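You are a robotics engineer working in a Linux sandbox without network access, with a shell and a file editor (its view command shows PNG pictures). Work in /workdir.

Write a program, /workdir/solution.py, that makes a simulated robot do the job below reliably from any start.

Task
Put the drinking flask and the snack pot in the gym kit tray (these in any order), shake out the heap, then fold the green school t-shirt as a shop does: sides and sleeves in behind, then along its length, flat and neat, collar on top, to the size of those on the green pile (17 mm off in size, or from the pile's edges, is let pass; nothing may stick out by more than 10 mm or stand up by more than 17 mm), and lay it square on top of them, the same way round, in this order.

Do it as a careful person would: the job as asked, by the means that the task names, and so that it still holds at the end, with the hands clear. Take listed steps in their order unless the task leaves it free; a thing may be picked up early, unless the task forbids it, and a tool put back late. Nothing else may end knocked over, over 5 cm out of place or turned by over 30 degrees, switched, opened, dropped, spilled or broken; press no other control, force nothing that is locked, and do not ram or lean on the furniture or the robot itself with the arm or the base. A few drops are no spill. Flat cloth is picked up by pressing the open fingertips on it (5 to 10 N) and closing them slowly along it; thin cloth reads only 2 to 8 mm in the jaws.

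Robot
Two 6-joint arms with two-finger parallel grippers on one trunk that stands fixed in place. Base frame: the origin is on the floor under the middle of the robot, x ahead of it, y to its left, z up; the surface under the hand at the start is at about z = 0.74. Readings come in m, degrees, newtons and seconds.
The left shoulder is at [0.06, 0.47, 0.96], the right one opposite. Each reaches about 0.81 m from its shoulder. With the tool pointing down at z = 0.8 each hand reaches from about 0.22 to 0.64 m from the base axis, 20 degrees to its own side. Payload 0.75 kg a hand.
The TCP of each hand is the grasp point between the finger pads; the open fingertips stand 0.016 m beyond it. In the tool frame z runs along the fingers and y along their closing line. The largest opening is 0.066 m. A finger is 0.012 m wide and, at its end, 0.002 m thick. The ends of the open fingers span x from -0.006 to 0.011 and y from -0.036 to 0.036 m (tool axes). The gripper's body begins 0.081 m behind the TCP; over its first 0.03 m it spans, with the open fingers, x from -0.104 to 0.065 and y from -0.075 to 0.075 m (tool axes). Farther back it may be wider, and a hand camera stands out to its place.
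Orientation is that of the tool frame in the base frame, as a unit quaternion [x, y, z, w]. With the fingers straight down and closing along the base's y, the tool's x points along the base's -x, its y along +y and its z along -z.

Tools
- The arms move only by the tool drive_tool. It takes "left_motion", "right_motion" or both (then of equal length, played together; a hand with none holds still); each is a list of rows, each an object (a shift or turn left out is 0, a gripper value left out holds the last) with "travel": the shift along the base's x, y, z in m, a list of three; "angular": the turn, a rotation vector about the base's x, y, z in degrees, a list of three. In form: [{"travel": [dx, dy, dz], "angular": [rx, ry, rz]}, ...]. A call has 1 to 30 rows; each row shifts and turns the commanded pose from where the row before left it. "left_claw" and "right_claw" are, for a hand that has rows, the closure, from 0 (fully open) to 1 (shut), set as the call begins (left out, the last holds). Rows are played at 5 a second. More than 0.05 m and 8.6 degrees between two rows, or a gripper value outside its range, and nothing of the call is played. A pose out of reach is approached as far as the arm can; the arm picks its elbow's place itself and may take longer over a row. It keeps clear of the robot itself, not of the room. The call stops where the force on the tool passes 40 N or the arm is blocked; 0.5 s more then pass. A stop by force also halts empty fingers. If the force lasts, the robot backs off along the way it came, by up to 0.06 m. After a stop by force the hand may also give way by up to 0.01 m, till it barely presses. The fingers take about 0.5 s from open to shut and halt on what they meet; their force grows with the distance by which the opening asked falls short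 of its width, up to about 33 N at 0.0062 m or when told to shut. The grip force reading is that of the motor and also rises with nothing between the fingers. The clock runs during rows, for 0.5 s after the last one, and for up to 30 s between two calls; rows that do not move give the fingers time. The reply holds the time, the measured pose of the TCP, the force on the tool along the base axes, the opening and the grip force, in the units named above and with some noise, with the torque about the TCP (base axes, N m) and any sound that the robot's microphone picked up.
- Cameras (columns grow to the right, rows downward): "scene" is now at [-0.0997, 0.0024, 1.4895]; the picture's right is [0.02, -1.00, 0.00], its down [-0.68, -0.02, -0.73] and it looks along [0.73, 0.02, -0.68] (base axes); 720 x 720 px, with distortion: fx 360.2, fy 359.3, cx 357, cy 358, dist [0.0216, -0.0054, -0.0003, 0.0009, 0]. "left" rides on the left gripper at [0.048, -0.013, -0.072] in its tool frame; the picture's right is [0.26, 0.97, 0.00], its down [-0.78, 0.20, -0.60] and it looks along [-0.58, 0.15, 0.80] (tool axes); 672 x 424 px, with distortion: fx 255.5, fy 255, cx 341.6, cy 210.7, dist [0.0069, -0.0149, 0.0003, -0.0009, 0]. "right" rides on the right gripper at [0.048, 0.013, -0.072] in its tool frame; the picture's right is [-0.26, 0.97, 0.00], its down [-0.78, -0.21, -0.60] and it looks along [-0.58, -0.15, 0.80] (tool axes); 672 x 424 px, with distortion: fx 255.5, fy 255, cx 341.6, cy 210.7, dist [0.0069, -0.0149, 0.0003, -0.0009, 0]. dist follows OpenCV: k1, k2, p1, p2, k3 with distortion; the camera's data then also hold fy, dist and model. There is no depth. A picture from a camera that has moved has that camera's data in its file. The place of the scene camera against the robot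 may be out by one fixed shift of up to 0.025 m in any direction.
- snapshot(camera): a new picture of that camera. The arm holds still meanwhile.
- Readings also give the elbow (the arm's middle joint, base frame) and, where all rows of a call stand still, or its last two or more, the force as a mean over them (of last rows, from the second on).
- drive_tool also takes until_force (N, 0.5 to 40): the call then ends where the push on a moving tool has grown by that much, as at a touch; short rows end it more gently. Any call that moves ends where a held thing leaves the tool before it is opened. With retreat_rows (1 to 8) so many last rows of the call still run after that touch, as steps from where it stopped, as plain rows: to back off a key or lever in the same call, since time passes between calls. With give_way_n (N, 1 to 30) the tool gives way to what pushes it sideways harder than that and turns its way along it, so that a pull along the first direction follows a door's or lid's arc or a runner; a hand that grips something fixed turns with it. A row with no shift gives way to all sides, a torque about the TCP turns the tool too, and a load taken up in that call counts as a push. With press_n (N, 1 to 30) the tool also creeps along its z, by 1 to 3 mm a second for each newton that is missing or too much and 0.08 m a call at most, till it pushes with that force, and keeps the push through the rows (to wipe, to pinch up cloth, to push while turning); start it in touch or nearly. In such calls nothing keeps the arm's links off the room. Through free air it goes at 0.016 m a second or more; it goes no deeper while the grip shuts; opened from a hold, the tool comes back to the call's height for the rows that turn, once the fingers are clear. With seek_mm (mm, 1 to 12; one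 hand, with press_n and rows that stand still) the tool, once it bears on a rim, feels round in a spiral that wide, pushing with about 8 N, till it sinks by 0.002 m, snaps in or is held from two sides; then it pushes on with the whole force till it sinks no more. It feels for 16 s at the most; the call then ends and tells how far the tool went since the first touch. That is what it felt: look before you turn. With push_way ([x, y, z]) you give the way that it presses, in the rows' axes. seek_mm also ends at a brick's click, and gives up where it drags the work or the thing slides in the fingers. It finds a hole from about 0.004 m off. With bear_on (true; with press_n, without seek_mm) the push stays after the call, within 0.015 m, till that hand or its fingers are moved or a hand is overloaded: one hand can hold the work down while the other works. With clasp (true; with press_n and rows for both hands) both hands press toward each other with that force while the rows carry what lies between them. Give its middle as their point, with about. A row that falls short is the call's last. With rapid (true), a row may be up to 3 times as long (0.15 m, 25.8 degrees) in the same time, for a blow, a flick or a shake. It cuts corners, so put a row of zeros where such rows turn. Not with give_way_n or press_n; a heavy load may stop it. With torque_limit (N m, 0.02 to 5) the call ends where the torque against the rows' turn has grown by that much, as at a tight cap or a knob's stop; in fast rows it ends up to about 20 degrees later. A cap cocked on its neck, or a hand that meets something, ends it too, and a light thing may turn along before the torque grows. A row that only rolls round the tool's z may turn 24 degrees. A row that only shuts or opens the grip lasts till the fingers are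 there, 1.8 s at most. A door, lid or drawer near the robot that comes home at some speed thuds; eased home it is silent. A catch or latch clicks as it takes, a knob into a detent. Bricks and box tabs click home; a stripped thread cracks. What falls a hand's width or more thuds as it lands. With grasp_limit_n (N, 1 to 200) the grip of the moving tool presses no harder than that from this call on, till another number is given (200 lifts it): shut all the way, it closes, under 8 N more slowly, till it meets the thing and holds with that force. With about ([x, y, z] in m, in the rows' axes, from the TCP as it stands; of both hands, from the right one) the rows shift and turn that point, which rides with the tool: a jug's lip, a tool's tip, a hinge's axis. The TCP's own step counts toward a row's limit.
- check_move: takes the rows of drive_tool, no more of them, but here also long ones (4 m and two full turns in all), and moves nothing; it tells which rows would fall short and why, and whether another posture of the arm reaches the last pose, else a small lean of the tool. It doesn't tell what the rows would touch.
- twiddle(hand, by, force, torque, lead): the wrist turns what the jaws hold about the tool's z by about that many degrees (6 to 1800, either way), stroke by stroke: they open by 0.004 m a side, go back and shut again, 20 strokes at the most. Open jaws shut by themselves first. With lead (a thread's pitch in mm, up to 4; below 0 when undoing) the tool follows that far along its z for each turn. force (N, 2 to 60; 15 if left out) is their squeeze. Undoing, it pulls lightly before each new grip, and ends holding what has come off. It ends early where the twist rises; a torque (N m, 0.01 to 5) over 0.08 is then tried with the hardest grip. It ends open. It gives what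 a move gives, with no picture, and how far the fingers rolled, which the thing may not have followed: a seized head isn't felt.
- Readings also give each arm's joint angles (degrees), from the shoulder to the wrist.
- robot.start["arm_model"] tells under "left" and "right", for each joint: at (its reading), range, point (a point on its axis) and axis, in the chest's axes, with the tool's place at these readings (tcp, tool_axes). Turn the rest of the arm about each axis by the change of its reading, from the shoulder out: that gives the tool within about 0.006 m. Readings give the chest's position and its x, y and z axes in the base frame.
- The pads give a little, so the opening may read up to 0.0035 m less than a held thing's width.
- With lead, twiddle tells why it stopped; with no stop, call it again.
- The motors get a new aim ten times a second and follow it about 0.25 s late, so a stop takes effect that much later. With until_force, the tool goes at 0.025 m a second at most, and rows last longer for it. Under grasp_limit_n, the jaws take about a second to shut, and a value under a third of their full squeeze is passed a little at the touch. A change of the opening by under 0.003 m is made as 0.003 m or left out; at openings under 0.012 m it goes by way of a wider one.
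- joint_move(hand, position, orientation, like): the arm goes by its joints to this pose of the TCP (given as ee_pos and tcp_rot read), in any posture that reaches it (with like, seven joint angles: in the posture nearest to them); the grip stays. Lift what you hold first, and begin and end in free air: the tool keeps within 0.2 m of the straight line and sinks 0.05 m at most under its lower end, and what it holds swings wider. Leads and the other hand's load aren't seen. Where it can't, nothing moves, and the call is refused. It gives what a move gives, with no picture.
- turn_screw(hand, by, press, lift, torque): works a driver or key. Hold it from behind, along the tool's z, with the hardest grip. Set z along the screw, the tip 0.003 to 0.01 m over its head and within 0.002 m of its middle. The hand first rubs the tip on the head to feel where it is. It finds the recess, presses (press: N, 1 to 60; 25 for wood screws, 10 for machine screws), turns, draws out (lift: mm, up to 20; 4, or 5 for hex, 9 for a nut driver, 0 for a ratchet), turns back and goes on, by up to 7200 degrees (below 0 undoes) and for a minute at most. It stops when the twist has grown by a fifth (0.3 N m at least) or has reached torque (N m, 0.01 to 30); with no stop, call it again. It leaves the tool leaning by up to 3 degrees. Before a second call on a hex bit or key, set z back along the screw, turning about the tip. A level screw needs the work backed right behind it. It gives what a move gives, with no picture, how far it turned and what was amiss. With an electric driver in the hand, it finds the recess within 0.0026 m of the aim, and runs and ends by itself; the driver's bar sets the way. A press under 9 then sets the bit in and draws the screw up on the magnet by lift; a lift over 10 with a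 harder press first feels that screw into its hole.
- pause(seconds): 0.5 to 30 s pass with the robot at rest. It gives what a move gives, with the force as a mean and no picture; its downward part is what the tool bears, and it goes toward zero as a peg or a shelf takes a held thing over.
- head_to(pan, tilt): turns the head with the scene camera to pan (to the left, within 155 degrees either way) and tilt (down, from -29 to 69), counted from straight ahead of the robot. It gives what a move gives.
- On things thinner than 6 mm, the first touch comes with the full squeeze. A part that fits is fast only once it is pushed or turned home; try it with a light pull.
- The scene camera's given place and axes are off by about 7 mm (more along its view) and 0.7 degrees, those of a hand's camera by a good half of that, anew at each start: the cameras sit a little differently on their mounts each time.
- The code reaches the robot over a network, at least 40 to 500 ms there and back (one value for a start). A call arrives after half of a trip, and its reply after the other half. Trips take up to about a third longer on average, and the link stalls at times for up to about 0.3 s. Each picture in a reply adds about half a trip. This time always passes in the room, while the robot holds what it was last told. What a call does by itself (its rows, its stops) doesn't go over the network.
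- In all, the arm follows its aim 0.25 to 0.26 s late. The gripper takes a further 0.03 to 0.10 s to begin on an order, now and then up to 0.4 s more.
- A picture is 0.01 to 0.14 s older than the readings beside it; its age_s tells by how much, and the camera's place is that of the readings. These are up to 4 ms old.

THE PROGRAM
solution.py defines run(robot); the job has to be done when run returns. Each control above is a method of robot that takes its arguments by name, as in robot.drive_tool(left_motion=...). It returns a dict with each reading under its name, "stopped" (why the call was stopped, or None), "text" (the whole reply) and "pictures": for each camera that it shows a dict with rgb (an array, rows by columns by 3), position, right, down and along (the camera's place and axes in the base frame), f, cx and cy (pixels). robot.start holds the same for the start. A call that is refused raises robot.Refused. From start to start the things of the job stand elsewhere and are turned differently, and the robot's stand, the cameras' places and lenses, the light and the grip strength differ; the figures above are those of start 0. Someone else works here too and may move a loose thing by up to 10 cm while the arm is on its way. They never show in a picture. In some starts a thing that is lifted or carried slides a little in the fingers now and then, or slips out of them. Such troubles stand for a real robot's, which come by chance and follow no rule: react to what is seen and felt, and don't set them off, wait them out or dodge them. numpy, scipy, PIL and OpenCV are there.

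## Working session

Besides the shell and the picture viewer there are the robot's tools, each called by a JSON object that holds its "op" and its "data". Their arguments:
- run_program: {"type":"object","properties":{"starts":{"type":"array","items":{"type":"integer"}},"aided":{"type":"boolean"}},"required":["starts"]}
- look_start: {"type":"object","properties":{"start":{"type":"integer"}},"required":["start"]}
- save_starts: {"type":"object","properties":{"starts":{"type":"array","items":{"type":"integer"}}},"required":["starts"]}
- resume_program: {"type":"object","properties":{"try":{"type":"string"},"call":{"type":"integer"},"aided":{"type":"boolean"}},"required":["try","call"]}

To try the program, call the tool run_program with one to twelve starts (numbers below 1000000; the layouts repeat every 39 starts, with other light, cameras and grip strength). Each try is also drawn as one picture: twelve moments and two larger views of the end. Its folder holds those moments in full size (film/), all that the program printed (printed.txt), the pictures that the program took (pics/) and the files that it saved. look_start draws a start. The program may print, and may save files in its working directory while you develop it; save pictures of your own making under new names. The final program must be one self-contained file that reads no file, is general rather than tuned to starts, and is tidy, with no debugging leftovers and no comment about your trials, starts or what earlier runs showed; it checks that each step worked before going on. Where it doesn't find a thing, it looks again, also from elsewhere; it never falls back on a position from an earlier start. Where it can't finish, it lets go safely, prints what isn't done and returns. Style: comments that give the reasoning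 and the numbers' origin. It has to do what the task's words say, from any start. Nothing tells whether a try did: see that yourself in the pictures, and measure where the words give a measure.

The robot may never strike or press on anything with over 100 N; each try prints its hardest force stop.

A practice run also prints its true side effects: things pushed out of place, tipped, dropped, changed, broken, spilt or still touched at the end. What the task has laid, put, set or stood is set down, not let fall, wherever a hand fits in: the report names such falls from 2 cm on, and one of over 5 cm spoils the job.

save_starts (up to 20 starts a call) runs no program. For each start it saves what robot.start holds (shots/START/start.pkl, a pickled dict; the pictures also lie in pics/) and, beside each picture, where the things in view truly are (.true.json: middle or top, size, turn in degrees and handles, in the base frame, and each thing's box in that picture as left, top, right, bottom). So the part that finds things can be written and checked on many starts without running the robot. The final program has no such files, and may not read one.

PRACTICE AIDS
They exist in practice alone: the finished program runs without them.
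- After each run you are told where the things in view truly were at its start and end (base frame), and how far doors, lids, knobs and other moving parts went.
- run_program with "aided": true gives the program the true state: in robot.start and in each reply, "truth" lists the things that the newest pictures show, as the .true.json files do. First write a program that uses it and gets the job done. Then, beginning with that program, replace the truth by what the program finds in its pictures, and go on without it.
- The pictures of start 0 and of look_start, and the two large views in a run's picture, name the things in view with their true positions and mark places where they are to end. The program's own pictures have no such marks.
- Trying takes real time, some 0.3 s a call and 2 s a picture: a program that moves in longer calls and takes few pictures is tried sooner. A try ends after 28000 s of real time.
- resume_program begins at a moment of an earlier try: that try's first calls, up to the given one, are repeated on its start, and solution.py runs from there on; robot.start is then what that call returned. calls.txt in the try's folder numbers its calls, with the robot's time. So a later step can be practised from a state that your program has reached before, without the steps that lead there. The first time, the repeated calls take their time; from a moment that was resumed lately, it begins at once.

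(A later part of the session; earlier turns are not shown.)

```bash
cd /workdir/dev; cat things.py bench.py stow.py
```

```text
# ----------------------------------------------------------------------------------------------
# Finding the solid things
# ----------------------------------------------------------------------------------------------
TABLE_X, TABLE_Y = (0.215, 0.90), (-0.45, 0.52)      # the part of the table top that the head sees
BOARD = 0.006                                           # the board that all but the heap stand on
POT_LONG, POT_WIDE, POT_TALL = 0.064, 0.050, 0.033
FLASK_WIDE, FLASK_TALL, FLASK_BLUE = 0.043, 0.103, 0.068   # blue up to its white cap
TRAY_LONG, TRAY_WIDE, TRAY_TALL, TRAY_FLOOR = 0.150, 0.130, 0.030, 0.004
PILE_LONG, PILE_WIDE, PILE_TALL = 0.214, 0.176, 0.042
PILE_TOP = BOARD + PILE_TALL


def ramp(values, low, high):
    return np.clip((values - low) / (high - low), 0, 1)


def colours(view, balance):
    """Hue (degrees), saturation and brightness, after the table's grey has been made neutral."""
    rgb = cv2.GaussianBlur(view.rgb.astype(np.float32), (0, 0), 0.6) * np.float32(balance.mean() / balance)
    return np.moveaxis(cv2.cvtColor(rgb + 3, cv2.COLOR_RGB2HSV), -1, 0)


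def table_grey(view):
    """The median colour of the pale, bare table."""
    x, y = np.meshgrid(np.linspace(0.25, 0.85, 40), np.linspace(-0.12, 0.48, 40))
    rgb = view.sample(view.rgb, np.stack([x, y, np.full_like(x, TABLE)], -1)).reshape(-1, 3).astype(float)
    bare = rgb.min(1) > np.maximum(0.7 * rgb.max(1), 50)
    return np.median(rgb[bare] if bare.any() else rgb, axis=0)


def likeness(view, balance, hues, least_saturation, least_chroma):
    """From 0 to 1, how well each pixel fits this colour."""
    hue, saturation, brightness = colours(view, balance)
    hue = hue - 10 * ramp(brightness, 220, 255)     # overexposed, the warm colours turn yellower
    off = np.abs(wrap(hue - sum(hues) / 2)) - (hues[1] - hues[0]) / 2
    return (ramp(-off, -4, 4) * ramp(saturation, least_saturation - 0.08, least_saturation + 0.08)
            * ramp(saturation * brightness, least_chroma * 0.8, least_chroma * 1.2)).astype(np.float32)


# Hues, least saturation and least chroma, each about halfway between the thing and the board.
BLUE, ORANGE, YELLOW = ((198, 250), 0.42, 15), ((-5, 25), 0.25, 66), ((28, 70), 0.25, 70)
GREEN = ((105, 186), 0.25, 3)       # overexposed, it turns cyan


def box(long, wide, low, high, radius=0.0):
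    return np.array([[*(np.sign(way(angle)) * (long / 2 - radius, wide / 2 - radius) + way(angle) * radius), z]
                     for angle in range(15, 360, 30) for z in (low, high)])


def placed(shape, pose):
    """The points of a shape at the pose (x, y, yaw in degrees), standing on the board."""
    return Rotation.from_euler("z", pose[2], degrees=True).apply(shape) + at(pose, BOARD)


ROUND = np.array([way(angle) * FLASK_WIDE / 2 for angle in range(0, 360, 20)])
SHAPES = {
    "pot": (ORANGE, box(POT_LONG, POT_WIDE, POT_TALL - 0.006, POT_TALL)),
    "flask": (BLUE, np.array([[*rim, z] for rim in ROUND for z in (0, FLASK_BLUE)])),
    "tray": (YELLOW, box(TRAY_LONG, TRAY_WIDE, 0, TRAY_TALL, 0.015)),
    "pile": (GREEN, np.array([[x, y * side, z] for side in (1, -1) for z in (0.012, PILE_TALL - 0.002)
                              for x, y in ((0.102, 0.05), (0.085, 0.088), (-0.092, 0.084), (-0.105, 0.04))])),
}


def outline_fit(view, like, shape, pose, margin):
    """The colour's step across the shape's outline, `margin` pixels to either side, from 0 to 1."""
    hull = cv2.convexHull(view.pixel(placed(shape, pose)).astype(np.float32))[:, 0].astype(float)
    edges = np.roll(hull, -1, 0) - hull
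    lengths = np.linalg.norm(edges, axis=1) + 1e-9
    normals = np.c_[edges[:, 1], -edges[:, 0]] / lengths[:, None]
    spots = hull[:, None] + edges[:, None] * ((np.arange(16) + 0.5) / 16)[:, None]
    offsets = np.array([-1, -0.5, 0.5, 1])
    points = spots + normals[:, None] * offsets[:, None, None, None] * margin
    seen = ndimage.map_coordinates(like, [points[..., 1], points[..., 0]], order=1).mean(2)
    return -np.sign(offsets) @ seen @ lengths / lengths.sum() / 2


def locate(view, balance, name, near, within):
    """The best pose (x, y, yaw) of the named thing around `near`, and how well it fits."""
    colour, shape = SHAPES[name]
    like = likeness(view, balance, *colour)
    cell = 0.004
    x, y = np.meshgrid(np.arange(*TABLE_X, cell), np.arange(*TABLE_Y, cell), indexing="ij")
    plan = view.sample(like, np.stack([x, y, np.full_like(x, TABLE + BOARD + shape[:, 2].mean())], -1))
    # Patches of the thing's size that are full of its colour, with little of it around.
    size = max(int(np.ptp(shape[:, 1]) / cell), 3)
    fill = ndimage.uniform_filter(plan, size) - 0.5 * ndimage.uniform_filter(plan, 2 * size)
    fill[np.hypot(x - near[0], y - near[1]) > within] = -1
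    peaks = np.argwhere(fill == ndimage.maximum_filter(fill, size // 2))
    spots = [(x[i, j], y[i, j]) for i, j in sorted(peaks, key=lambda peak: -fill[tuple(peak)])[:3]]
    per_metre = view.focal[0] / np.linalg.norm(at(spots[0], 0) - view.place)
    yaws = (0,) if name == "flask" else range(-75, 91, 15)
    poses = [np.array([spot[0] + ahead, spot[1], yaw])
             for spot in spots for yaw in yaws for ahead in (-0.012, 0, 0.012)]
    for margin in (0.012, 0.004):
        def misfit(pose):
            return -outline_fit(view, like, shape, pose, margin * per_metre)
        fits = [optimize.minimize(misfit, pose, method="Nelder-Mead", options={
            "initial_simplex": np.vstack([pose, pose + np.diag([margin / 2, margin / 2, 4])]),
            "xatol": 0.05, "fatol": 3e-4, "maxfev": 120}) for pose in sorted(poses, key=misfit)[:4]]
        poses = [fit.x for fit in fits]
    best = min(fits, key=lambda fit: fit.fun)
    return np.array([*best.x[:2], wrap(best.x[2], 180)]), -best.fun


# ----------------------------------------------------------------------------------------------
# The robot at its table
# ----------------------------------------------------------------------------------------------
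PARK = {"left": at((0.33, 0.40), 0.22), "right": at((0.33, -0.42), 0.22)}   # hides nothing from the head
BOARD_SIDE = ((0.52, -0.28), 0.28)      # where the right hand can work: middle and radius
FOUND = 0.35                            # least outline fit; things in full view reach 0.5 to 0.9


def closure(opening):
    return 1 - min(opening / 0.066, 1)


class Bench(Arms):
    """The arms together with the head camera, which is calibrated on their own fingertips."""

    def __init__(self, robot):
        super().__init__(robot)
        self.fix, self.balance, self.hand_balance = np.zeros(6), np.ones(3), np.ones(3)
        self.pile, self.pile_drawn = None, 0.0      # its pose, and how far it has been pushed to the left

    def look(self):
        return View(self.picture("scene"), self.fix)

    def lag(self, hand):
        """How far the soft arm rests from its command."""
        return self.tip(hand) - self.aim[hand][0]

    def go(self, paths, **options):
        """A move that has to arrive."""
        stop = self.move(paths, **options)
        if stop:
            raise Trouble(f"a move was stopped: {stop}")

    def spot(self, hand):
        return self.tip(hand)[:2]

    def span(self):
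        return np.linalg.norm(self.spot("left") - self.spot("right"))

    def press(self, hands, force, rows, **options):
        """Feels down for what is below. The command creeps on under the tips, by 1 mm for 1.2 N."""
        stop = self.move({hand: [(None, None)] for hand in hands}, rows=[rows],
                         press_n=force, push_way=[0, 0, -1], **options)
        for hand in hands:
            self.aim[hand] = (np.r_[self.aim[hand][0][:2], self.tip(hand)[2] - force / 1200], self.aim[hand][1])
        return stop

    def grip(self, hands, opening, rows=4):
        """The rows move by a hair: in still ones the robot waits up to 5 s on fingers that creep."""
        return self.move({hand: [(self.aim[hand][0] - UP * 0.0011 * (1 - row % 2), None) for row in range(rows)]
                          for hand in hands}, claw=closure(opening))

    def park(self, hands=HANDS):
        """Straight up off whatever is below, then aside. The way point between them makes a wrist that
        is wound up by half a turn or more go back the way it came."""
        paths = {}
        for hand in hands:
            tip, turn = self.aim[hand]
            above, (_, _, roll, _, spin) = at(tip, max(tip[2] - TABLE, 0.14)), posture(hand, tip, turn)
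            unwound = turn * Rotation.from_euler("z", -(roll + spin) / 2, degrees=True)
            paths[hand] = [(above, None), ((above + PARK[hand]) / 2, blend(unwound, tool(), 0.25)), (PARK[hand], tool())]
        self.go(paths, claw=0)

    def calibrate(self):
        """The head camera's data are out by up to 5 cm on the table. The fingertips, held just over
        its bare parts, near and far, tie the picture to the arms."""
        self.reply = self.robot.head_to(pan=0, tilt=45)
        stations = [{"left": (0.29, 0.37), "right": (0.28, -0.10)}, {"left": (0.56, 0.38), "right": (0.47, -0.12)}]
        facing = tool(0, -15)       # leant towards the head, the fingers are seen at full length
        shots = []
        for aside in (0, 0.02, -0.02):
            for station in stations:
                self.go({hand: [(at(self.aim[hand][0], max(self.aim[hand][0][2] - TABLE, 0.15)), None),
                                (at(np.add(xy, (-abs(aside), aside)), 0.15), facing),
                                (at(np.add(xy, (-abs(aside), aside)), 0.02), None)]
                         for hand, xy in station.items()}, claw=0)
                picture = self.picture("scene")
                shots += [(hand, View(picture), self.tip(hand), self.turn(hand), self.opening(hand)) for hand in HANDS]
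            sightings = see_fingertips(shots)
            if len(sightings) >= 4:
                fix, offset, misses = fit_camera(picture, sightings)
                if np.sum(misses < 2) >= 4:
                    self.fix, self.offset, self.balance = fix, offset, table_grey(View(picture, fix))
                    self.hand_balance = table_grey(View(self.picture("right")))
                    for hand in HANDS:
                        self.aim[hand] = (self.aim[hand][0] + offset[hand], self.aim[hand][1])
                    return
        raise Trouble("the head camera does not find the fingertips")

    def hand_view(self, hand):
        return View(self.picture(hand), np.r_[self.offset[hand], 0, 0, 0])

    def find(self, name, view=None, near=BOARD_SIDE, least=FOUND):
        """The pose of a solid thing. What the head misses, hidden or washed out by the light, the right
        hand's camera looks for too. Then the arms move, and both look again."""
        for station in (at((0.50, -0.28), 0.17), PARK["right"], at((0.46, -0.15), 0.2), None):
            view = view or self.look()
            pose, fit = locate(view, self.balance, name, *near)
            if fit > least:
                return pose
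            close = self.hand_view("right")
            pose, fit = locate(close, self.hand_balance, name, *near)
            if fit > FOUND:
                # That camera's aim is out by some degrees; the tray, seen by both, tells how much.
                (here, first), (there, second) = (locate(*camera, "tray", *BOARD_SIDE)
                                                  for camera in ((view, self.balance), (close, self.hand_balance)))
                agreed = min(first, second) > FOUND and np.linalg.norm(here[:2] - there[:2]) < 0.04
                return pose + (here - there) * agreed
            if station is not None:
                self.go({hand: [(self.aim[hand][0] + UP * 0.05, None), end]
                         for hand, end in zip(HANDS, ((PARK["left"], tool()), (station, tool(0, 10))))})
            view, near = None, BOARD_SIDE
        raise Trouble(f"the {name} is not to be seen")

    def see_from_hand(self, hand, colour, around):
        """Where the open or holding hand's own camera sees the middle of this colour, near the point
        `around` and on its level; None if it doesn't. The gap between the fingers, found in the same
        picture, takes out the error of the camera's mount."""
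        view, turn = self.hand_view(hand), self.turn(hand)
        if self.opening(hand) > 0.06:
            across = np.linspace(-0.044, 0.044, 177)
            line = self.tip(hand) + turn.apply(np.c_[0 * across - FINGER_EDGE, across, 0 * across - 0.012])
            rise = ndimage.gaussian_filter1d(np.log(view.sample(view.rgb, line[None])[0].max(1) + 20.0), 2, order=1)
            view.place -= turn.apply((0, (across[np.argmax(rise[:45])] + across[132 + np.argmin(rise[132:])]) / 2, 0))
        ground = np.asarray(around) + np.c_[square(0.06, 0.002), np.zeros(61 * 61)]
        weights = view.sample(likeness(view, self.hand_balance, *colour), ground[None])[0]
        return weights @ ground / weights.sum() if weights.sum() > 60 else None


# ----------------------------------------------------------------------------------------------
# The flask and the pot go in the tray
# ----------------------------------------------------------------------------------------------
# For each thing: its width in the jaws, the height of the grip, the height of its colour's top, how far
# it can slide down in the fingers and still be held, and its place in the tray (ahead, left). So
# staggered, the two leave room for the open fingers and neither hides the other from the head. The
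# flask is held above its middle, where it hangs upright even if it turns between the pads.
STOWED = {"pot": (POT_WIDE, 0.024, POT_TALL, 0.022, (-0.024, -0.008)),
          "flask": (FLASK_WIDE, 0.071, FLASK_BLUE, 0.048, (0.036, 0.024))}
STOW_LEAN = 22          # lifts the far side of the gripper's body over the flask
OVER_ALL = 0.15         # fingertips this high clear the flask and hide nothing below from the head
RISING_LAG = 0.017      # a rising arm comes to rest about this much below its command
GLIMPSED = 0.15         # least outline fit of a thing that is tipped or half hidden


def turned(offset, yaw):
    return offset[0] * way(yaw) + offset[1] * way(yaw + 90)


def in_tray(pose, tray):
    ahead, left = turned(pose[:2] - tray[:2], -tray[2])
    return abs(ahead) < TRAY_LONG / 2 and abs(left) < TRAY_WIDE / 2


def stow(bench, hand="right"):
    """Ends only when both are seen in the tray, with the hand away."""
    for attempt in range(8):
        bench.park()
        view = bench.look()
        tray = bench.find("tray", view)
        poses = {name: bench.find(name, view, least=GLIMPSED) for name in STOWED}
        left_out = [name for name in STOWED if not in_tray(poses[name], tray)]
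        if not left_out:
            return
        for name in left_out:
            taken = take(bench, hand, name, poses[name])
            if taken:
                set_down(bench, hand, name, *taken)
            back = bench.tip(hand) - bench.turn(hand).apply(UP) * 0.08
            bench.go({hand: [(back, None), (at(back, OVER_ALL + RISING_LAG), None)]}, claw=None if taken else 0)
            if not taken:
                break
    raise Trouble("the flask and the pot are not both in the tray")


def take(bench, hand, name, pose):
    """Grips the thing and returns its pose and the tray's, or None. Both are looked for once more
    from above the thing, as someone may have moved them."""
    width, grip_height, top, _, _ = STOWED[name]
    for attempt in range(4):
        yaw = outwards(hand, pose) if name == "flask" else pose[2]
        turn = within_reach(hand, at(pose, 0.06), tool(yaw, STOW_LEAN))
        if turn is None:
            raise Trouble(f"the {name} is out of reach")
        along, across = turn.apply(UP), turn.apply((0, 1, 0))
        tip = at(pose, BOARD + grip_height) + along * TCP_TO_TIP
        above = tip + along * (TABLE + OVER_ALL - tip[2]) / along[2]
        bench.go({hand: [(above, turn)]}, claw=0)
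        view = bench.look()
        before, pose, tray = pose, bench.find(name, view, least=GLIMPSED), bench.find("tray", view)
        if (np.linalg.norm(pose[:2] - before[:2]) < 0.012 and np.allclose(bench.aim[hand][0], above)
                and (name == "flask" or abs(wrap(pose[2] - yaw, 180)) < 10)):
            break
    else:
        return None
    tip[:2] += pose[:2] - before[:2]
    # The fingers pass the thing by 8 mm a side, so the hand's camera lines them up from just above it.
    close = tip + along * (TABLE + BOARD + top + 0.018 - tip[2]) / along[2]
    if bench.move({hand: [(close - bench.lag(hand) * (1, 1, 0), None)]}, speed=0.15):
        return None
    seen = bench.see_from_hand(hand, SHAPES[name][0], at(pose, BOARD + top - (0.02 if name == "flask" else 0)))
    if seen is None:
        return None
    tip += across * ((seen - tip) @ across)
    aside = across * ((tip - bench.tip(hand)) @ across)
    stop = bench.move({hand: [(bench.aim[hand][0] + aside, None), (tip - bench.lag(hand) * (1, 1, 0), None)]}, speed=0.08)
    off = bench.tip(hand) - tip
    if stop or off[2] > 0.012 or abs(off @ across) > 0.008:       # a finger has landed on it
        return None
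    bench.grip([hand], 0, rows=6)
    return (pose, tray) if abs(bench.opening(hand) - width) < 0.007 else None


def set_down(bench, hand, name, pose, tray):
    """Carries the held thing over the wall, high enough even if it slides, and stands it in its place."""
    width, _, top, slide, place = STOWED[name]
    gripped, turn, lift = bench.tip(hand), bench.aim[hand][1], TRAY_TALL + slide + 0.005

    def lost(path, speed=0.12):
        """After any other stop it is still held, and has to be set down before the fingers open."""
        return bench.move({hand: path}, speed=speed) and bench.opening(hand) < width - 0.02

    if lost([(gripped + UP * (lift + RISING_LAG), None)]):
        return
    high = gripped[2] + lift - bench.lag(hand)[2]
    for attempt in range(3):
        if name == "pot":
            turn = Rotation.from_euler("z", tray[2] - yaw_of(turn), degrees=True) * turn
        spot = tray[:2] + turned(place, tray[2]) + gripped[:2] - pose[:2]
        if lost([(np.r_[bench.aim[hand][0][:2], high], None), (np.r_[spot, high], turn)]):
            return
        # The hand hides much of the tray now, so only a clear sight of it elsewhere counts.
        seen, fit = locate(bench.look(), bench.balance, "tray", tray, 0.13)
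        if fit < FOUND or np.linalg.norm(seen[:2] - tray[:2]) < 0.012:
            break
        tray = seen
    # How low it hangs is not known, so it goes down by feel from where it could first touch.
    low = np.r_[spot, gripped[2] + TRAY_FLOOR + slide] - bench.lag(hand) * (1, 1, 0)
    if lost([(np.r_[low[:2], bench.aim[hand][0][2]], None), (low, None)], 0.08):
        return
    for attempt in range(5):
        before = bench.tip(hand)[2]
        bench.press([hand], 3, rows=8)
        if before - bench.tip(hand)[2] < 0.004 or bench.tip(hand)[2] < gripped[2] + TRAY_FLOOR + 0.002:
            break
    bench.grip([hand], width + 0.013)
```

```bash
cd /workdir/dev; cat cloth.py handle.py unfold.py
```

```text
# ----------------------------------------------------------------------------------------------
# Seeing the shirt
# ----------------------------------------------------------------------------------------------
CELL = 0.002
PLAN = np.stack(np.meshgrid(np.arange(0.19, 0.93, CELL), np.arange(-0.46, 0.52, CELL), indexing="ij"), -1)


def from_plan(cells):
    return PLAN[0, 0] + np.asarray(cells, float) * CELL


def to_plan(points):
    return (np.asarray(points, float) - PLAN[0, 0]) / CELL


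def resampled(ring, step):
    """Evenly spaced points round a closed outline."""
    ring = np.vstack([ring, ring[:1]])
    run = np.r_[0, np.cumsum(np.linalg.norm(np.diff(ring, axis=0), axis=1))]
    return np.stack([np.interp(np.arange(0, run[-1], step), run, part) for part in ring.T], -1)


# The flat shirt, measured in the head's picture: (up from the hem, to the left of the middle line).
# Hem corner, armpit, the sleeve's two corners, shoulder and the neck's point.
HALF = np.array([(0, 0.154), (0.24, 0.158), (0.232, 0.198), (0.322, 0.255), (0.376, 0.147), (0.42, 0.051)])
SHIRT_LONG = HALF[-1, 0]
EDGE = resampled(np.vstack([HALF, (0.40, 0), HALF[::-1] * (1, -1)]), 0.004)
# The corners that it is handled by, each with a point 3 cm in along the corner's bisector.
CORNERS = {(name, side): np.array([tip, tip + 0.03 * way(inwards)]) * (1, side) for side in (1, -1)
           for name, tip, inwards in (("hem", HALF[0], -45), ("sleeve", HALF[3], -105))}


def printed(green, rgb):
    """The yellow sun and the white letters: holes in the green that hold far more red than it does."""
    cloth = green > 0.5
    red = rgb[..., 0].astype(float)
    return ndimage.binary_fill_holes(cloth) & ~cloth & (red > min(2 * np.median(np.r_[red[cloth], 0]) + 20, 235))


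class Cloth:
    """The shirt as the head sees it, drawn from straight above as if it were `height` thick."""

    def __init__(self, view, balance, pile, height, on_pile=False):
        """The pile is blanked out; with `on_pile`, all but the pile and 10 cm around it."""
        ground, margin = np.dstack([PLAN, np.full(PLAN.shape[:2], TABLE + height)]), 0.2 if on_pile else 0.02
        hull = cv2.convexHull(view.pixel(placed(box(PILE_LONG + margin, PILE_WIDE + margin, 0, PILE_TALL), pile)).astype(np.int32))
        green = likeness(view, balance, *GREEN)
        green *= cv2.fillConvexPoly(np.zeros_like(green), hull, 1) == on_pile
        self.green = view.sample(green, ground)
        self.rgb = view.sample(view.rgb, ground)
        parts, count = ndimage.label(ndimage.binary_closing(self.green > 0.5, iterations=2))
        sizes = np.bincount(parts.ravel(), minlength=2)[1:]
        self.mask = ndimage.binary_fill_holes(parts == 1 + np.argmax(sizes))
        self.area = self.mask.sum() * CELL ** 2
        if self.area < 0.008:
            raise Trouble("the shirt is not to be seen")
        self.points = PLAN[self.mask]
        self.outside = (ndimage.distance_transform_edt(~self.mask) - ndimage.distance_transform_edt(self.mask)) * CELL
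        self.middle = self.points.mean(0)
        self.print = PLAN[printed(self.green, self.rgb) & self.mask]
        outline = max(cv2.findContours(self.mask.astype(np.uint8), cv2.RETR_EXTERNAL, cv2.CHAIN_APPROX_NONE)[0], key=len)
        self.outline = resampled(ndimage.gaussian_filter1d(from_plan(outline[:, 0, ::-1]), 1.5, axis=0, mode="wrap"), CELL)

    def inwards(self, point, radius=0.04):
        """From a point of the outline into the cloth."""
        return unit(self.points[np.linalg.norm(self.points - point, axis=1) < radius].mean(0) - point)

    def corners(self, radius=0.04):
        """The outline's points where the cloth fills under 140 degrees of a circle round them."""
        disc = cv2.getStructuringElement(cv2.MORPH_ELLIPSE, (2 * round(radius / CELL) + 1,) * 2).astype(np.float32)
        filled = cv2.filter2D(self.mask.astype(np.float32), -1, disc / disc.sum())
        angles = 360 * ndimage.map_coordinates(filled, to_plan(self.outline).T, order=1)
        sharpest = (angles == ndimage.minimum_filter1d(angles, 31, mode="wrap")) & (angles < 140)
        return self.outline[sharpest], angles[sharpest]

    def tips(self, point):
        """The outline's points that lie farther from `point` than their neighbours, farthest first."""
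        far = np.linalg.norm(self.outline - point, axis=1)
        peaks = np.flatnonzero(far == ndimage.maximum_filter1d(far, 41, mode="wrap"))
        return self.outline[peaks[np.argsort(-far[peaks])]]

    def corner_near(self, tip, inner):
        """The outline's corner that is expected at `tip`, pointing away from `inner`; or None."""
        near = self.outline[np.linalg.norm(self.outline - tip, axis=1) < 0.035]
        return near[np.argmax(near @ (tip - inner))] if len(near) else None

    def pose_from_grips(self, left, right):
        """Laid down from two grips, the shirt lies doubled along the line between them. The pair of
        points on its edge that best explains the outline tells which part lies where. Returns
        the pose of the part that reaches farthest towards the robot, and the mean misfit."""
        span, across = np.linalg.norm(left - right), unit(left - right)
        bins = np.arange(0.07, span - 0.04, 0.01)

        def free_edge(points, start, line):
            edge = np.zeros(len(bins) + 1)
            np.maximum.at(edge, np.digitize((points - start) @ line, bins), np.abs(beside(points, start, line)))
            return edge[1:-1]

        def misfit(pair):
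            line = unit(pair[0] - pair[1])
            gaps = free_edge(EDGE, pair.mean(0) - line * span / 2, line) - seen
            # The crease may have rolled by some 2 cm either way.
            return np.minimum(np.abs(gaps - np.clip(np.median(gaps), -0.02, 0.03)), 0.03).mean()

        seen = free_edge(self.points, right, across)
        grips = np.array([point + unit((0.22, 0) - point) * 0.018 for point in EDGE[::2]])
        pairs = [np.array([first, second]) for first in grips[grips[:, 1] >= 0] for second in grips
                 if -0.025 < np.linalg.norm(first - second) - min(span, 0.48) < 0.05]
        pair = min(pairs, key=misfit)
        error, depths = misfit(pair), beside(EDGE, pair[1], unit(pair[0] - pair[1]))
        if depths.max() > -depths.min():
            pair = pair * (1, -1)
        yaw = bearing(across) - bearing(pair[0] - pair[1])
        pose = np.r_[(left + right) / 2 - turned(pair.mean(0), yaw), yaw]
        return self.fit(pose, EDGE[beside(on_shirt(pose, EDGE), right, across) < -0.06]), error

    def gaps(self, points):
        """How far these points lie outside the cloth."""
        return ndimage.map_coordinates(self.outside, to_plan(points).T, order=1, mode="nearest")

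    def fit(self, pose, edge=EDGE):
        """The pose near this one that lays these points of the flat shirt's edge on the outline."""
        for scale in (0.02, 0.005):
            pose = pose + optimize.least_squares(lambda step: self.gaps(on_shirt(pose + step, edge)), np.zeros(3),
                                                 loss="cauchy", f_scale=scale, x_scale=(0.01, 0.01, 3)).x
        return pose

    def nearest(self, point):
        return self.outline[np.argmin(np.linalg.norm(self.outline - point, axis=1))]

    def sides(self, pose, stations):
        """How far the cloth reaches to the right and left of the pose's line, at each station along it."""
        along, aside = in_shirt(pose, self.points).T
        bands = [aside[np.abs(along - station) < 0.012] for station in stations]
        return np.array([(band.min(), band.max()) if len(band) else (0, 0) for band in bands]) + (-CELL / 2, CELL / 2)

    def oblong(self, yaw):
        """The shirt with its sides folded in, its collar roughly towards `yaw`: the pose of the middle of
        its straight end, its length, and its widths from that end to the collar."""
        pose = np.r_[self.middle, yaw]
        for _ in range(3):
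            along, aside = in_shirt(pose, self.points).T
            # A corner that stands up seems to lie farther off, so the middle one of five ends counts.
            first = np.median([np.min(along[np.abs(aside - band) < 0.01], initial=along.mean())
                               for band in np.linspace(-0.06, 0.06, 5)]) - CELL / 2
            last = np.percentile(along, 99.9)
            stations = np.linspace(first + 0.04, last - 0.04, 7)
            sides = self.sides(pose, stations)
            slope, aside = np.polyfit(stations - first, sides.mean(1), 1)
            pose = np.r_[on_shirt(pose, (first, aside)), pose[2] + math.degrees(slope)]
        return pose, last - first, sides[:, 1] - sides[:, 0]


def beside(points, start, line):
    """How far the points lie to the right of this line."""
    return (points - start) @ (line[1], -line[0])


def on_shirt(pose, points):
    """Where points of the flat shirt lie; its pose is the middle of the hem and the collar's bearing."""
    return pose[:2] + np.asarray(points) @ np.array([way(pose[2]), way(pose[2] + 90)])


def in_shirt(pose, points):
    return (np.asarray(points)[..., :2] - pose[:2]) @ np.array([way(pose[2]), way(pose[2] + 90)]).T


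def from_other_end(pose, length):
    return np.r_[on_shirt(pose, (length, 0)), wrap(pose[2] + 180)]


def see_shirt(bench, height=0.005):
    return Cloth(bench.look(), bench.balance, bench.pile, height)


def see_pile(bench):
    """The pile, drawn at the height of a third shirt's edges, and the middle of the print on top."""
    top = Cloth(bench.look(), bench.balance, bench.pile, PILE_TOP + 0.02, on_pile=True)
    if len(top.print) < 200:
        raise Trouble("no print shows on top of the pile")
    return top, top.print.mean(0)


# ----------------------------------------------------------------------------------------------
# Handling cloth
# ----------------------------------------------------------------------------------------------
NEAR_EDGE = 0.25        # nearer than this, an upright gripper would meet the robot's own platform
PINCH_REACH = 0.70      # from the shoulder; farther out the fingers lean too much for a firm pinch
HOLDS, FIRM = 0.0008, 0.002     # empty jaws read 0, a pinch of front and back together 2.4 mm or more
PINCH, INSET = 0.04, 0.016      # the opening for a pinch, and how far in from the edge its middle lies
ASIDE = {"left": (0.33, 0.36), "right": (0.33, -0.32)}      # from here the hands hide none of the shirt
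# The hands' stations (x, height) that lay a hanging shirt with its lower end NEAR or FAR.
NEAR, FAR = 1, -1
LAY = {NEAR: [(0.26, 0.42), (0.28, 0.32), (0.37, 0.18), (0.49, 0.07), (0.605, 0.012)],
       FAR: [(0.63, 0.42), (0.61, 0.32), (0.52, 0.18), (0.40, 0.07), (0.28, 0.012)]}


def in_reach(hand, xy):
    return xy[0] > NEAR_EDGE and np.linalg.norm(xy - SHOULDER[hand][:2]) < PINCH_REACH


def pinch_turn(hand, xy, yaw):
    """The tool's turn for a pinch: both fingertips level, closing as nearly across `yaw` as the
    reach allows."""
    out = outwards(hand, xy)
    options = [(abs(wrap(out + aside - yaw, 180)) + 0.2 * abs(aside) + lean + 2 * max(lean - 30, 0), out + aside, lean)
               for aside in range(-90, 91, 6) for lean in range(0, 51, 2)]
    for _, yaw, lean in sorted(options):
        if xy[0] > NEAR_EDGE + 0.002 * lean * way(yaw)[0]:
            turn = tool(yaw, lean)
            if all(reachable(hand, at(xy, height), turn) for height in (-0.01, 0.02)):
                return turn
    raise Trouble("the cloth is out of reach")


def press_on(bench, poses, opening, floor=0.0, force=7):
    """Presses the open fingertips on the cloth. poses: {hand: (xy, turn)}."""
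    bench.go({hand: [(at(bench.aim[hand][0], max(bench.aim[hand][0][2] - TABLE, 0.07)), None),
                     (at(xy, floor + 0.09), turn), (at(xy, floor + 0.03), None)] for hand, (xy, turn) in poses.items()},
             claw=closure(opening))
    # The tips touch at a reading up to 7 mm off the table's height, so the last bit goes by feel.
    bench.move({hand: [(at(xy, floor + 0.008) - bench.lag(hand), None)] for hand, (xy, _) in poses.items()}, speed=0.06)
    bench.press(poses, force, rows=5)


def shut(bench, hands, rows=3):
    """Returns the hands that then hold cloth."""
    for attempt in range(3):
        bench.grip(hands, 0, rows)
        if all(bench.opening(hand) < 0.02 for hand in hands):
            break
    return [hand for hand in holding(bench, hands) if bench.opening(hand) > FIRM]


def take_hold(bench, grips, opening=PINCH):
    """Pinches the cloth's edge. grips: {hand: (point on the edge, way inwards, yaw)}. A hand that
    gets too little tries again, wider and farther in."""
    for attempt in range(3):
        spots = {hand: point + inwards * (INSET + 0.006 * attempt) for hand, (point, inwards, _) in grips.items()}
        press_on(bench, {hand: (spots[hand], pinch_turn(hand, spots[hand], grips[hand][2])) for hand in grips},
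                 opening + 0.005 * attempt)
        got = shut(bench, grips, rows=6)
        grips = {hand: grip for hand, grip in grips.items() if hand not in got}
        if not grips:
            return
        log('MISSED', list(grips))  #dbg
        let_go(bench, grips)
    raise Trouble("the fingers get no hold of the cloth")


def tip_grip(cloth, point):
    inwards = cloth.inwards(point)
    return point, inwards, bearing(inwards)


def holding(bench, hands=HANDS):
    return [hand for hand in hands if HOLDS < bench.opening(hand) < 0.025]


def carry(bench, paths, **options):
    """A move at whose end all its hands must still hold the cloth."""
    bench.go(paths, **options)
    if len(holding(bench, paths)) < len(paths):
        raise Trouble("the shirt has slipped from the fingers")


def let_go(bench, hands, opening=0.03):
    for attempt in range(4):            # a gripper may start late
        hands = [hand for hand in hands if bench.opening(hand) < opening - 0.004]
        if hands:
            bench.grip(hands, opening + 0.001 * attempt, rows=3)


def wipe_off(bench, direction, ends=None, rise=0.02):
    """The fingers open a little and leave sideways, which lays down the cloth that stood between them."""
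    let_go(bench, HANDS, 0.016)
    ends = ends or {hand: aloft(hand, ASIDE[hand], 0.15) for hand in HANDS}
    ways = direction if isinstance(direction, dict) else dict.fromkeys(HANDS, direction)
    bench.go({hand: [(bench.aim[hand][0] + np.r_[ways[hand] * 0.025, height], None) for height in (rise, 0.08)] + [ends[hand]]
              for hand in HANDS})


def aloft(hand, xy, height, yaw=None):
    """A way point whose tool leans outwards the more the higher and farther it is, which keeps the
    wrist bent by some 35 degrees and the elbow well short of straight."""
    lean = 115 * height + 120 * max(np.linalg.norm(xy - SHOULDER[hand][:2]) - 0.52, 0)
    return at(xy, height), tool(outwards(hand, xy) if yaw is None else yaw, lean, outwards(hand, xy))


def abreast(ys, stations, yaws=None):
    """Paths through the stations (x, height) that keep each hand at its y."""
    return {hand: [aloft(hand, (x, ys[hand]), height, yaws and yaws[hand]) for x, height in stations] for hand in HANDS}


def hang(bench, paths, shakes):
    """Lifts the shirt along these paths and shakes it out."""
    carry(bench, {hand: [(bench.aim[hand][0] + UP * 0.09, None)] + path for hand, path in paths.items()})
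    carry(bench, {hand: [(bench.aim[hand][0] - UP * 0.1, None), (None, None),
                         (bench.aim[hand][0], None), (None, None)] * shakes for hand in paths}, speed=0.7, rapid=True)


def spread(bench, paths):
    """Swings the hanging shirt out, so that its lower end lands first, and draws it flat."""
    carry(bench, paths, speed=0.7, rows=[2, 2, 2, 3, 4], rapid=True)


# ----------------------------------------------------------------------------------------------
# Shaking out the heap
# ----------------------------------------------------------------------------------------------
PACKET_WIDE, PACKET_LONG = 0.187, 0.224     # the shirts on the pile, as the head measures them
FOLD_LINE = 0.100       # where to pinch for a side fold; the crease comes to lie some 7 mm farther in
SHOULDER_GRIP = 0.135   # from the middle line to the first grip on a shoulder, just inside its seam


def draw_out(bench):
    """The left hand lifts the shirt, shakes it and draws it across the table. What trails is the
    point farthest from the grip, so a corner of the hem or the end of a sleeve."""
    # The way is 0.15 m longer than the shirt, which pulls out a tip that has landed tucked under.
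    start, end = np.array([0.28, -0.09]), np.array([0.65, 0.43])

    def over(share, height):
        return aloft("left", start + (end - start) * share, height)

    hang(bench, {"left": [over(0.2, 0.56)]}, shakes=2)
    carry(bench, {"left": [over(0, 0.53), over(0.15, 0.42), over(0.6, 0.14), over(1, 0.025)]}, speed=0.3)


def loose_ends(cloth):
    """The heap's corners that the left hand reaches, those that stick out farthest first."""
    # On its far side the heap's outline is that of its top, with bare table at the seeming place.
    corners = [point for point in cloth.corners(0.03)[0] if cloth.inwards(point)[0] > -0.6]
    corners.sort(key=lambda point: -np.linalg.norm(point - cloth.middle))
    return [point for point in corners + [cloth.nearest(SHOULDER["left"][:2])] if in_reach("left", point)]


def take_both_ends(bench):
    """Goes from tip to trailing tip till the shirt's whole diagonal lies between the two."""
    cloth = see_shirt(bench, 0.012)
    tips = loose_ends(cloth)
    # Drawn out and less the grip, the diagonal measures 0.44 to 0.48 m.
    for enough in (0.445, 0.435, 0.42, 0.40):
        tips = [point for point in tips if in_reach("left", point)]
        if not tips:
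            raise Trouble("the shirt is out of reach")
        log('ONE', np.round(tips[0], 3))  #dbg
        take_hold(bench, {"left": tip_grip(cloth, tips[0])})
        draw_out(bench)
        cloth = see_shirt(bench)
        tips = cloth.tips(bench.spot("left"))
        lengths = np.linalg.norm(tips - bench.spot("left"), axis=1)
        log('strip', np.round(tips[:3], 3).tolist(), np.round(lengths[:3], 3))  #dbg
        ends = [point for point in tips[lengths > enough] if in_reach("right", point)]
        if ends:
            return take_hold(bench, {"right": tip_grip(cloth, ends[0])})
        let_go(bench, ["left"])
    raise Trouble("the heap does not come apart")


def lay_by_ends(bench):
    """Held by two points, the shirt is shaken and laid away from the robot, so that what hung lowest
    lies where both hands reach it."""
    ys = {"right": -0.14, "left": bench.span() + 0.01 - 0.14}
    hang(bench, abreast(ys, [(0.42, 0.46)]), shakes=2)
    paths = abreast(ys, LAY[NEAR])
    paths["left"][-1][0][1] -= 0.025    # slack, or it would spring away when one hand lets go
    spread(bench, paths)


def better_grip(bench, cloth):
    """Which hand is to take which part of the shirt next, and by what grip. Held by its diagonal,
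    the shirt lies doubled, and the shoulder above the held hem corner sticks out. Held by both
    sleeves, it lies open with the hem towards the robot."""
    left, right = bench.spot("left"), bench.spot("right")
    pose, misfit = cloth.pose_from_grips(left, right)
    held = dict(zip(HANDS, in_shirt(pose, [left, right])))
    log('found', round(misfit, 4), np.round(pose, 3), np.round(in_shirt(pose, [left, right]), 3).tolist())  #dbg
    low, high = sorted(HANDS, key=lambda hand: held[hand][0])
    if held[low][0] < 0.09:
        side = np.sign(held[low][1])
        hand, part, tip = high, "shoulder", on_shirt(pose, (0.382, SHOULDER_GRIP * side))
        point, inwards = cloth.nearest(tip), unit(bench.spot(low) - tip)
        # If the other half reaches over the new line between the hands, it may stay hung over it.
        line = unit(held[high] - held[low])
        shoulder, hem = (abs(wrap(bearing(spot - held[low]) - bearing(line)))
                         for spot in (in_shirt(pose, tip), CORNERS["hem", -side][0]))
        log('clear', round(shoulder - hem))  #dbg
        safe = shoulder > hem - 9        # degrees; a corner of up to 4 cm slips off
    else:
        tip, inner = on_shirt(pose, CORNERS["hem", np.sign(held["left"][1])])
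        hand, part, point, inwards = "left", "hem", cloth.corner_near(tip, inner), unit(inner - tip)
        safe = point is not None and held[low][0] > 0.2
    if misfit > 0.011 or not safe or np.linalg.norm(point - tip) > 0.035 or not in_reach(hand, point):
        raise Trouble("the shirt does not fall open")
    return hand, part, (point, inwards, bearing(inwards))


def shake_out(bench):
    """Ends with the shirt held along one side. Returns the hand at the hem and the one at the shoulder."""
    take_both_ends(bench)
    for attempt in range(3):
        lay_by_ends(bench)
        hand, part, grip = better_grip(bench, see_shirt(bench))
        log('NEXT', hand, part, np.round(grip[0], 3))  #dbg
        let_go(bench, [hand])
        take_hold(bench, {hand: grip})
        if part == "shoulder":
            return OTHER[hand], hand
    raise Trouble("the shirt does not fall open")
```

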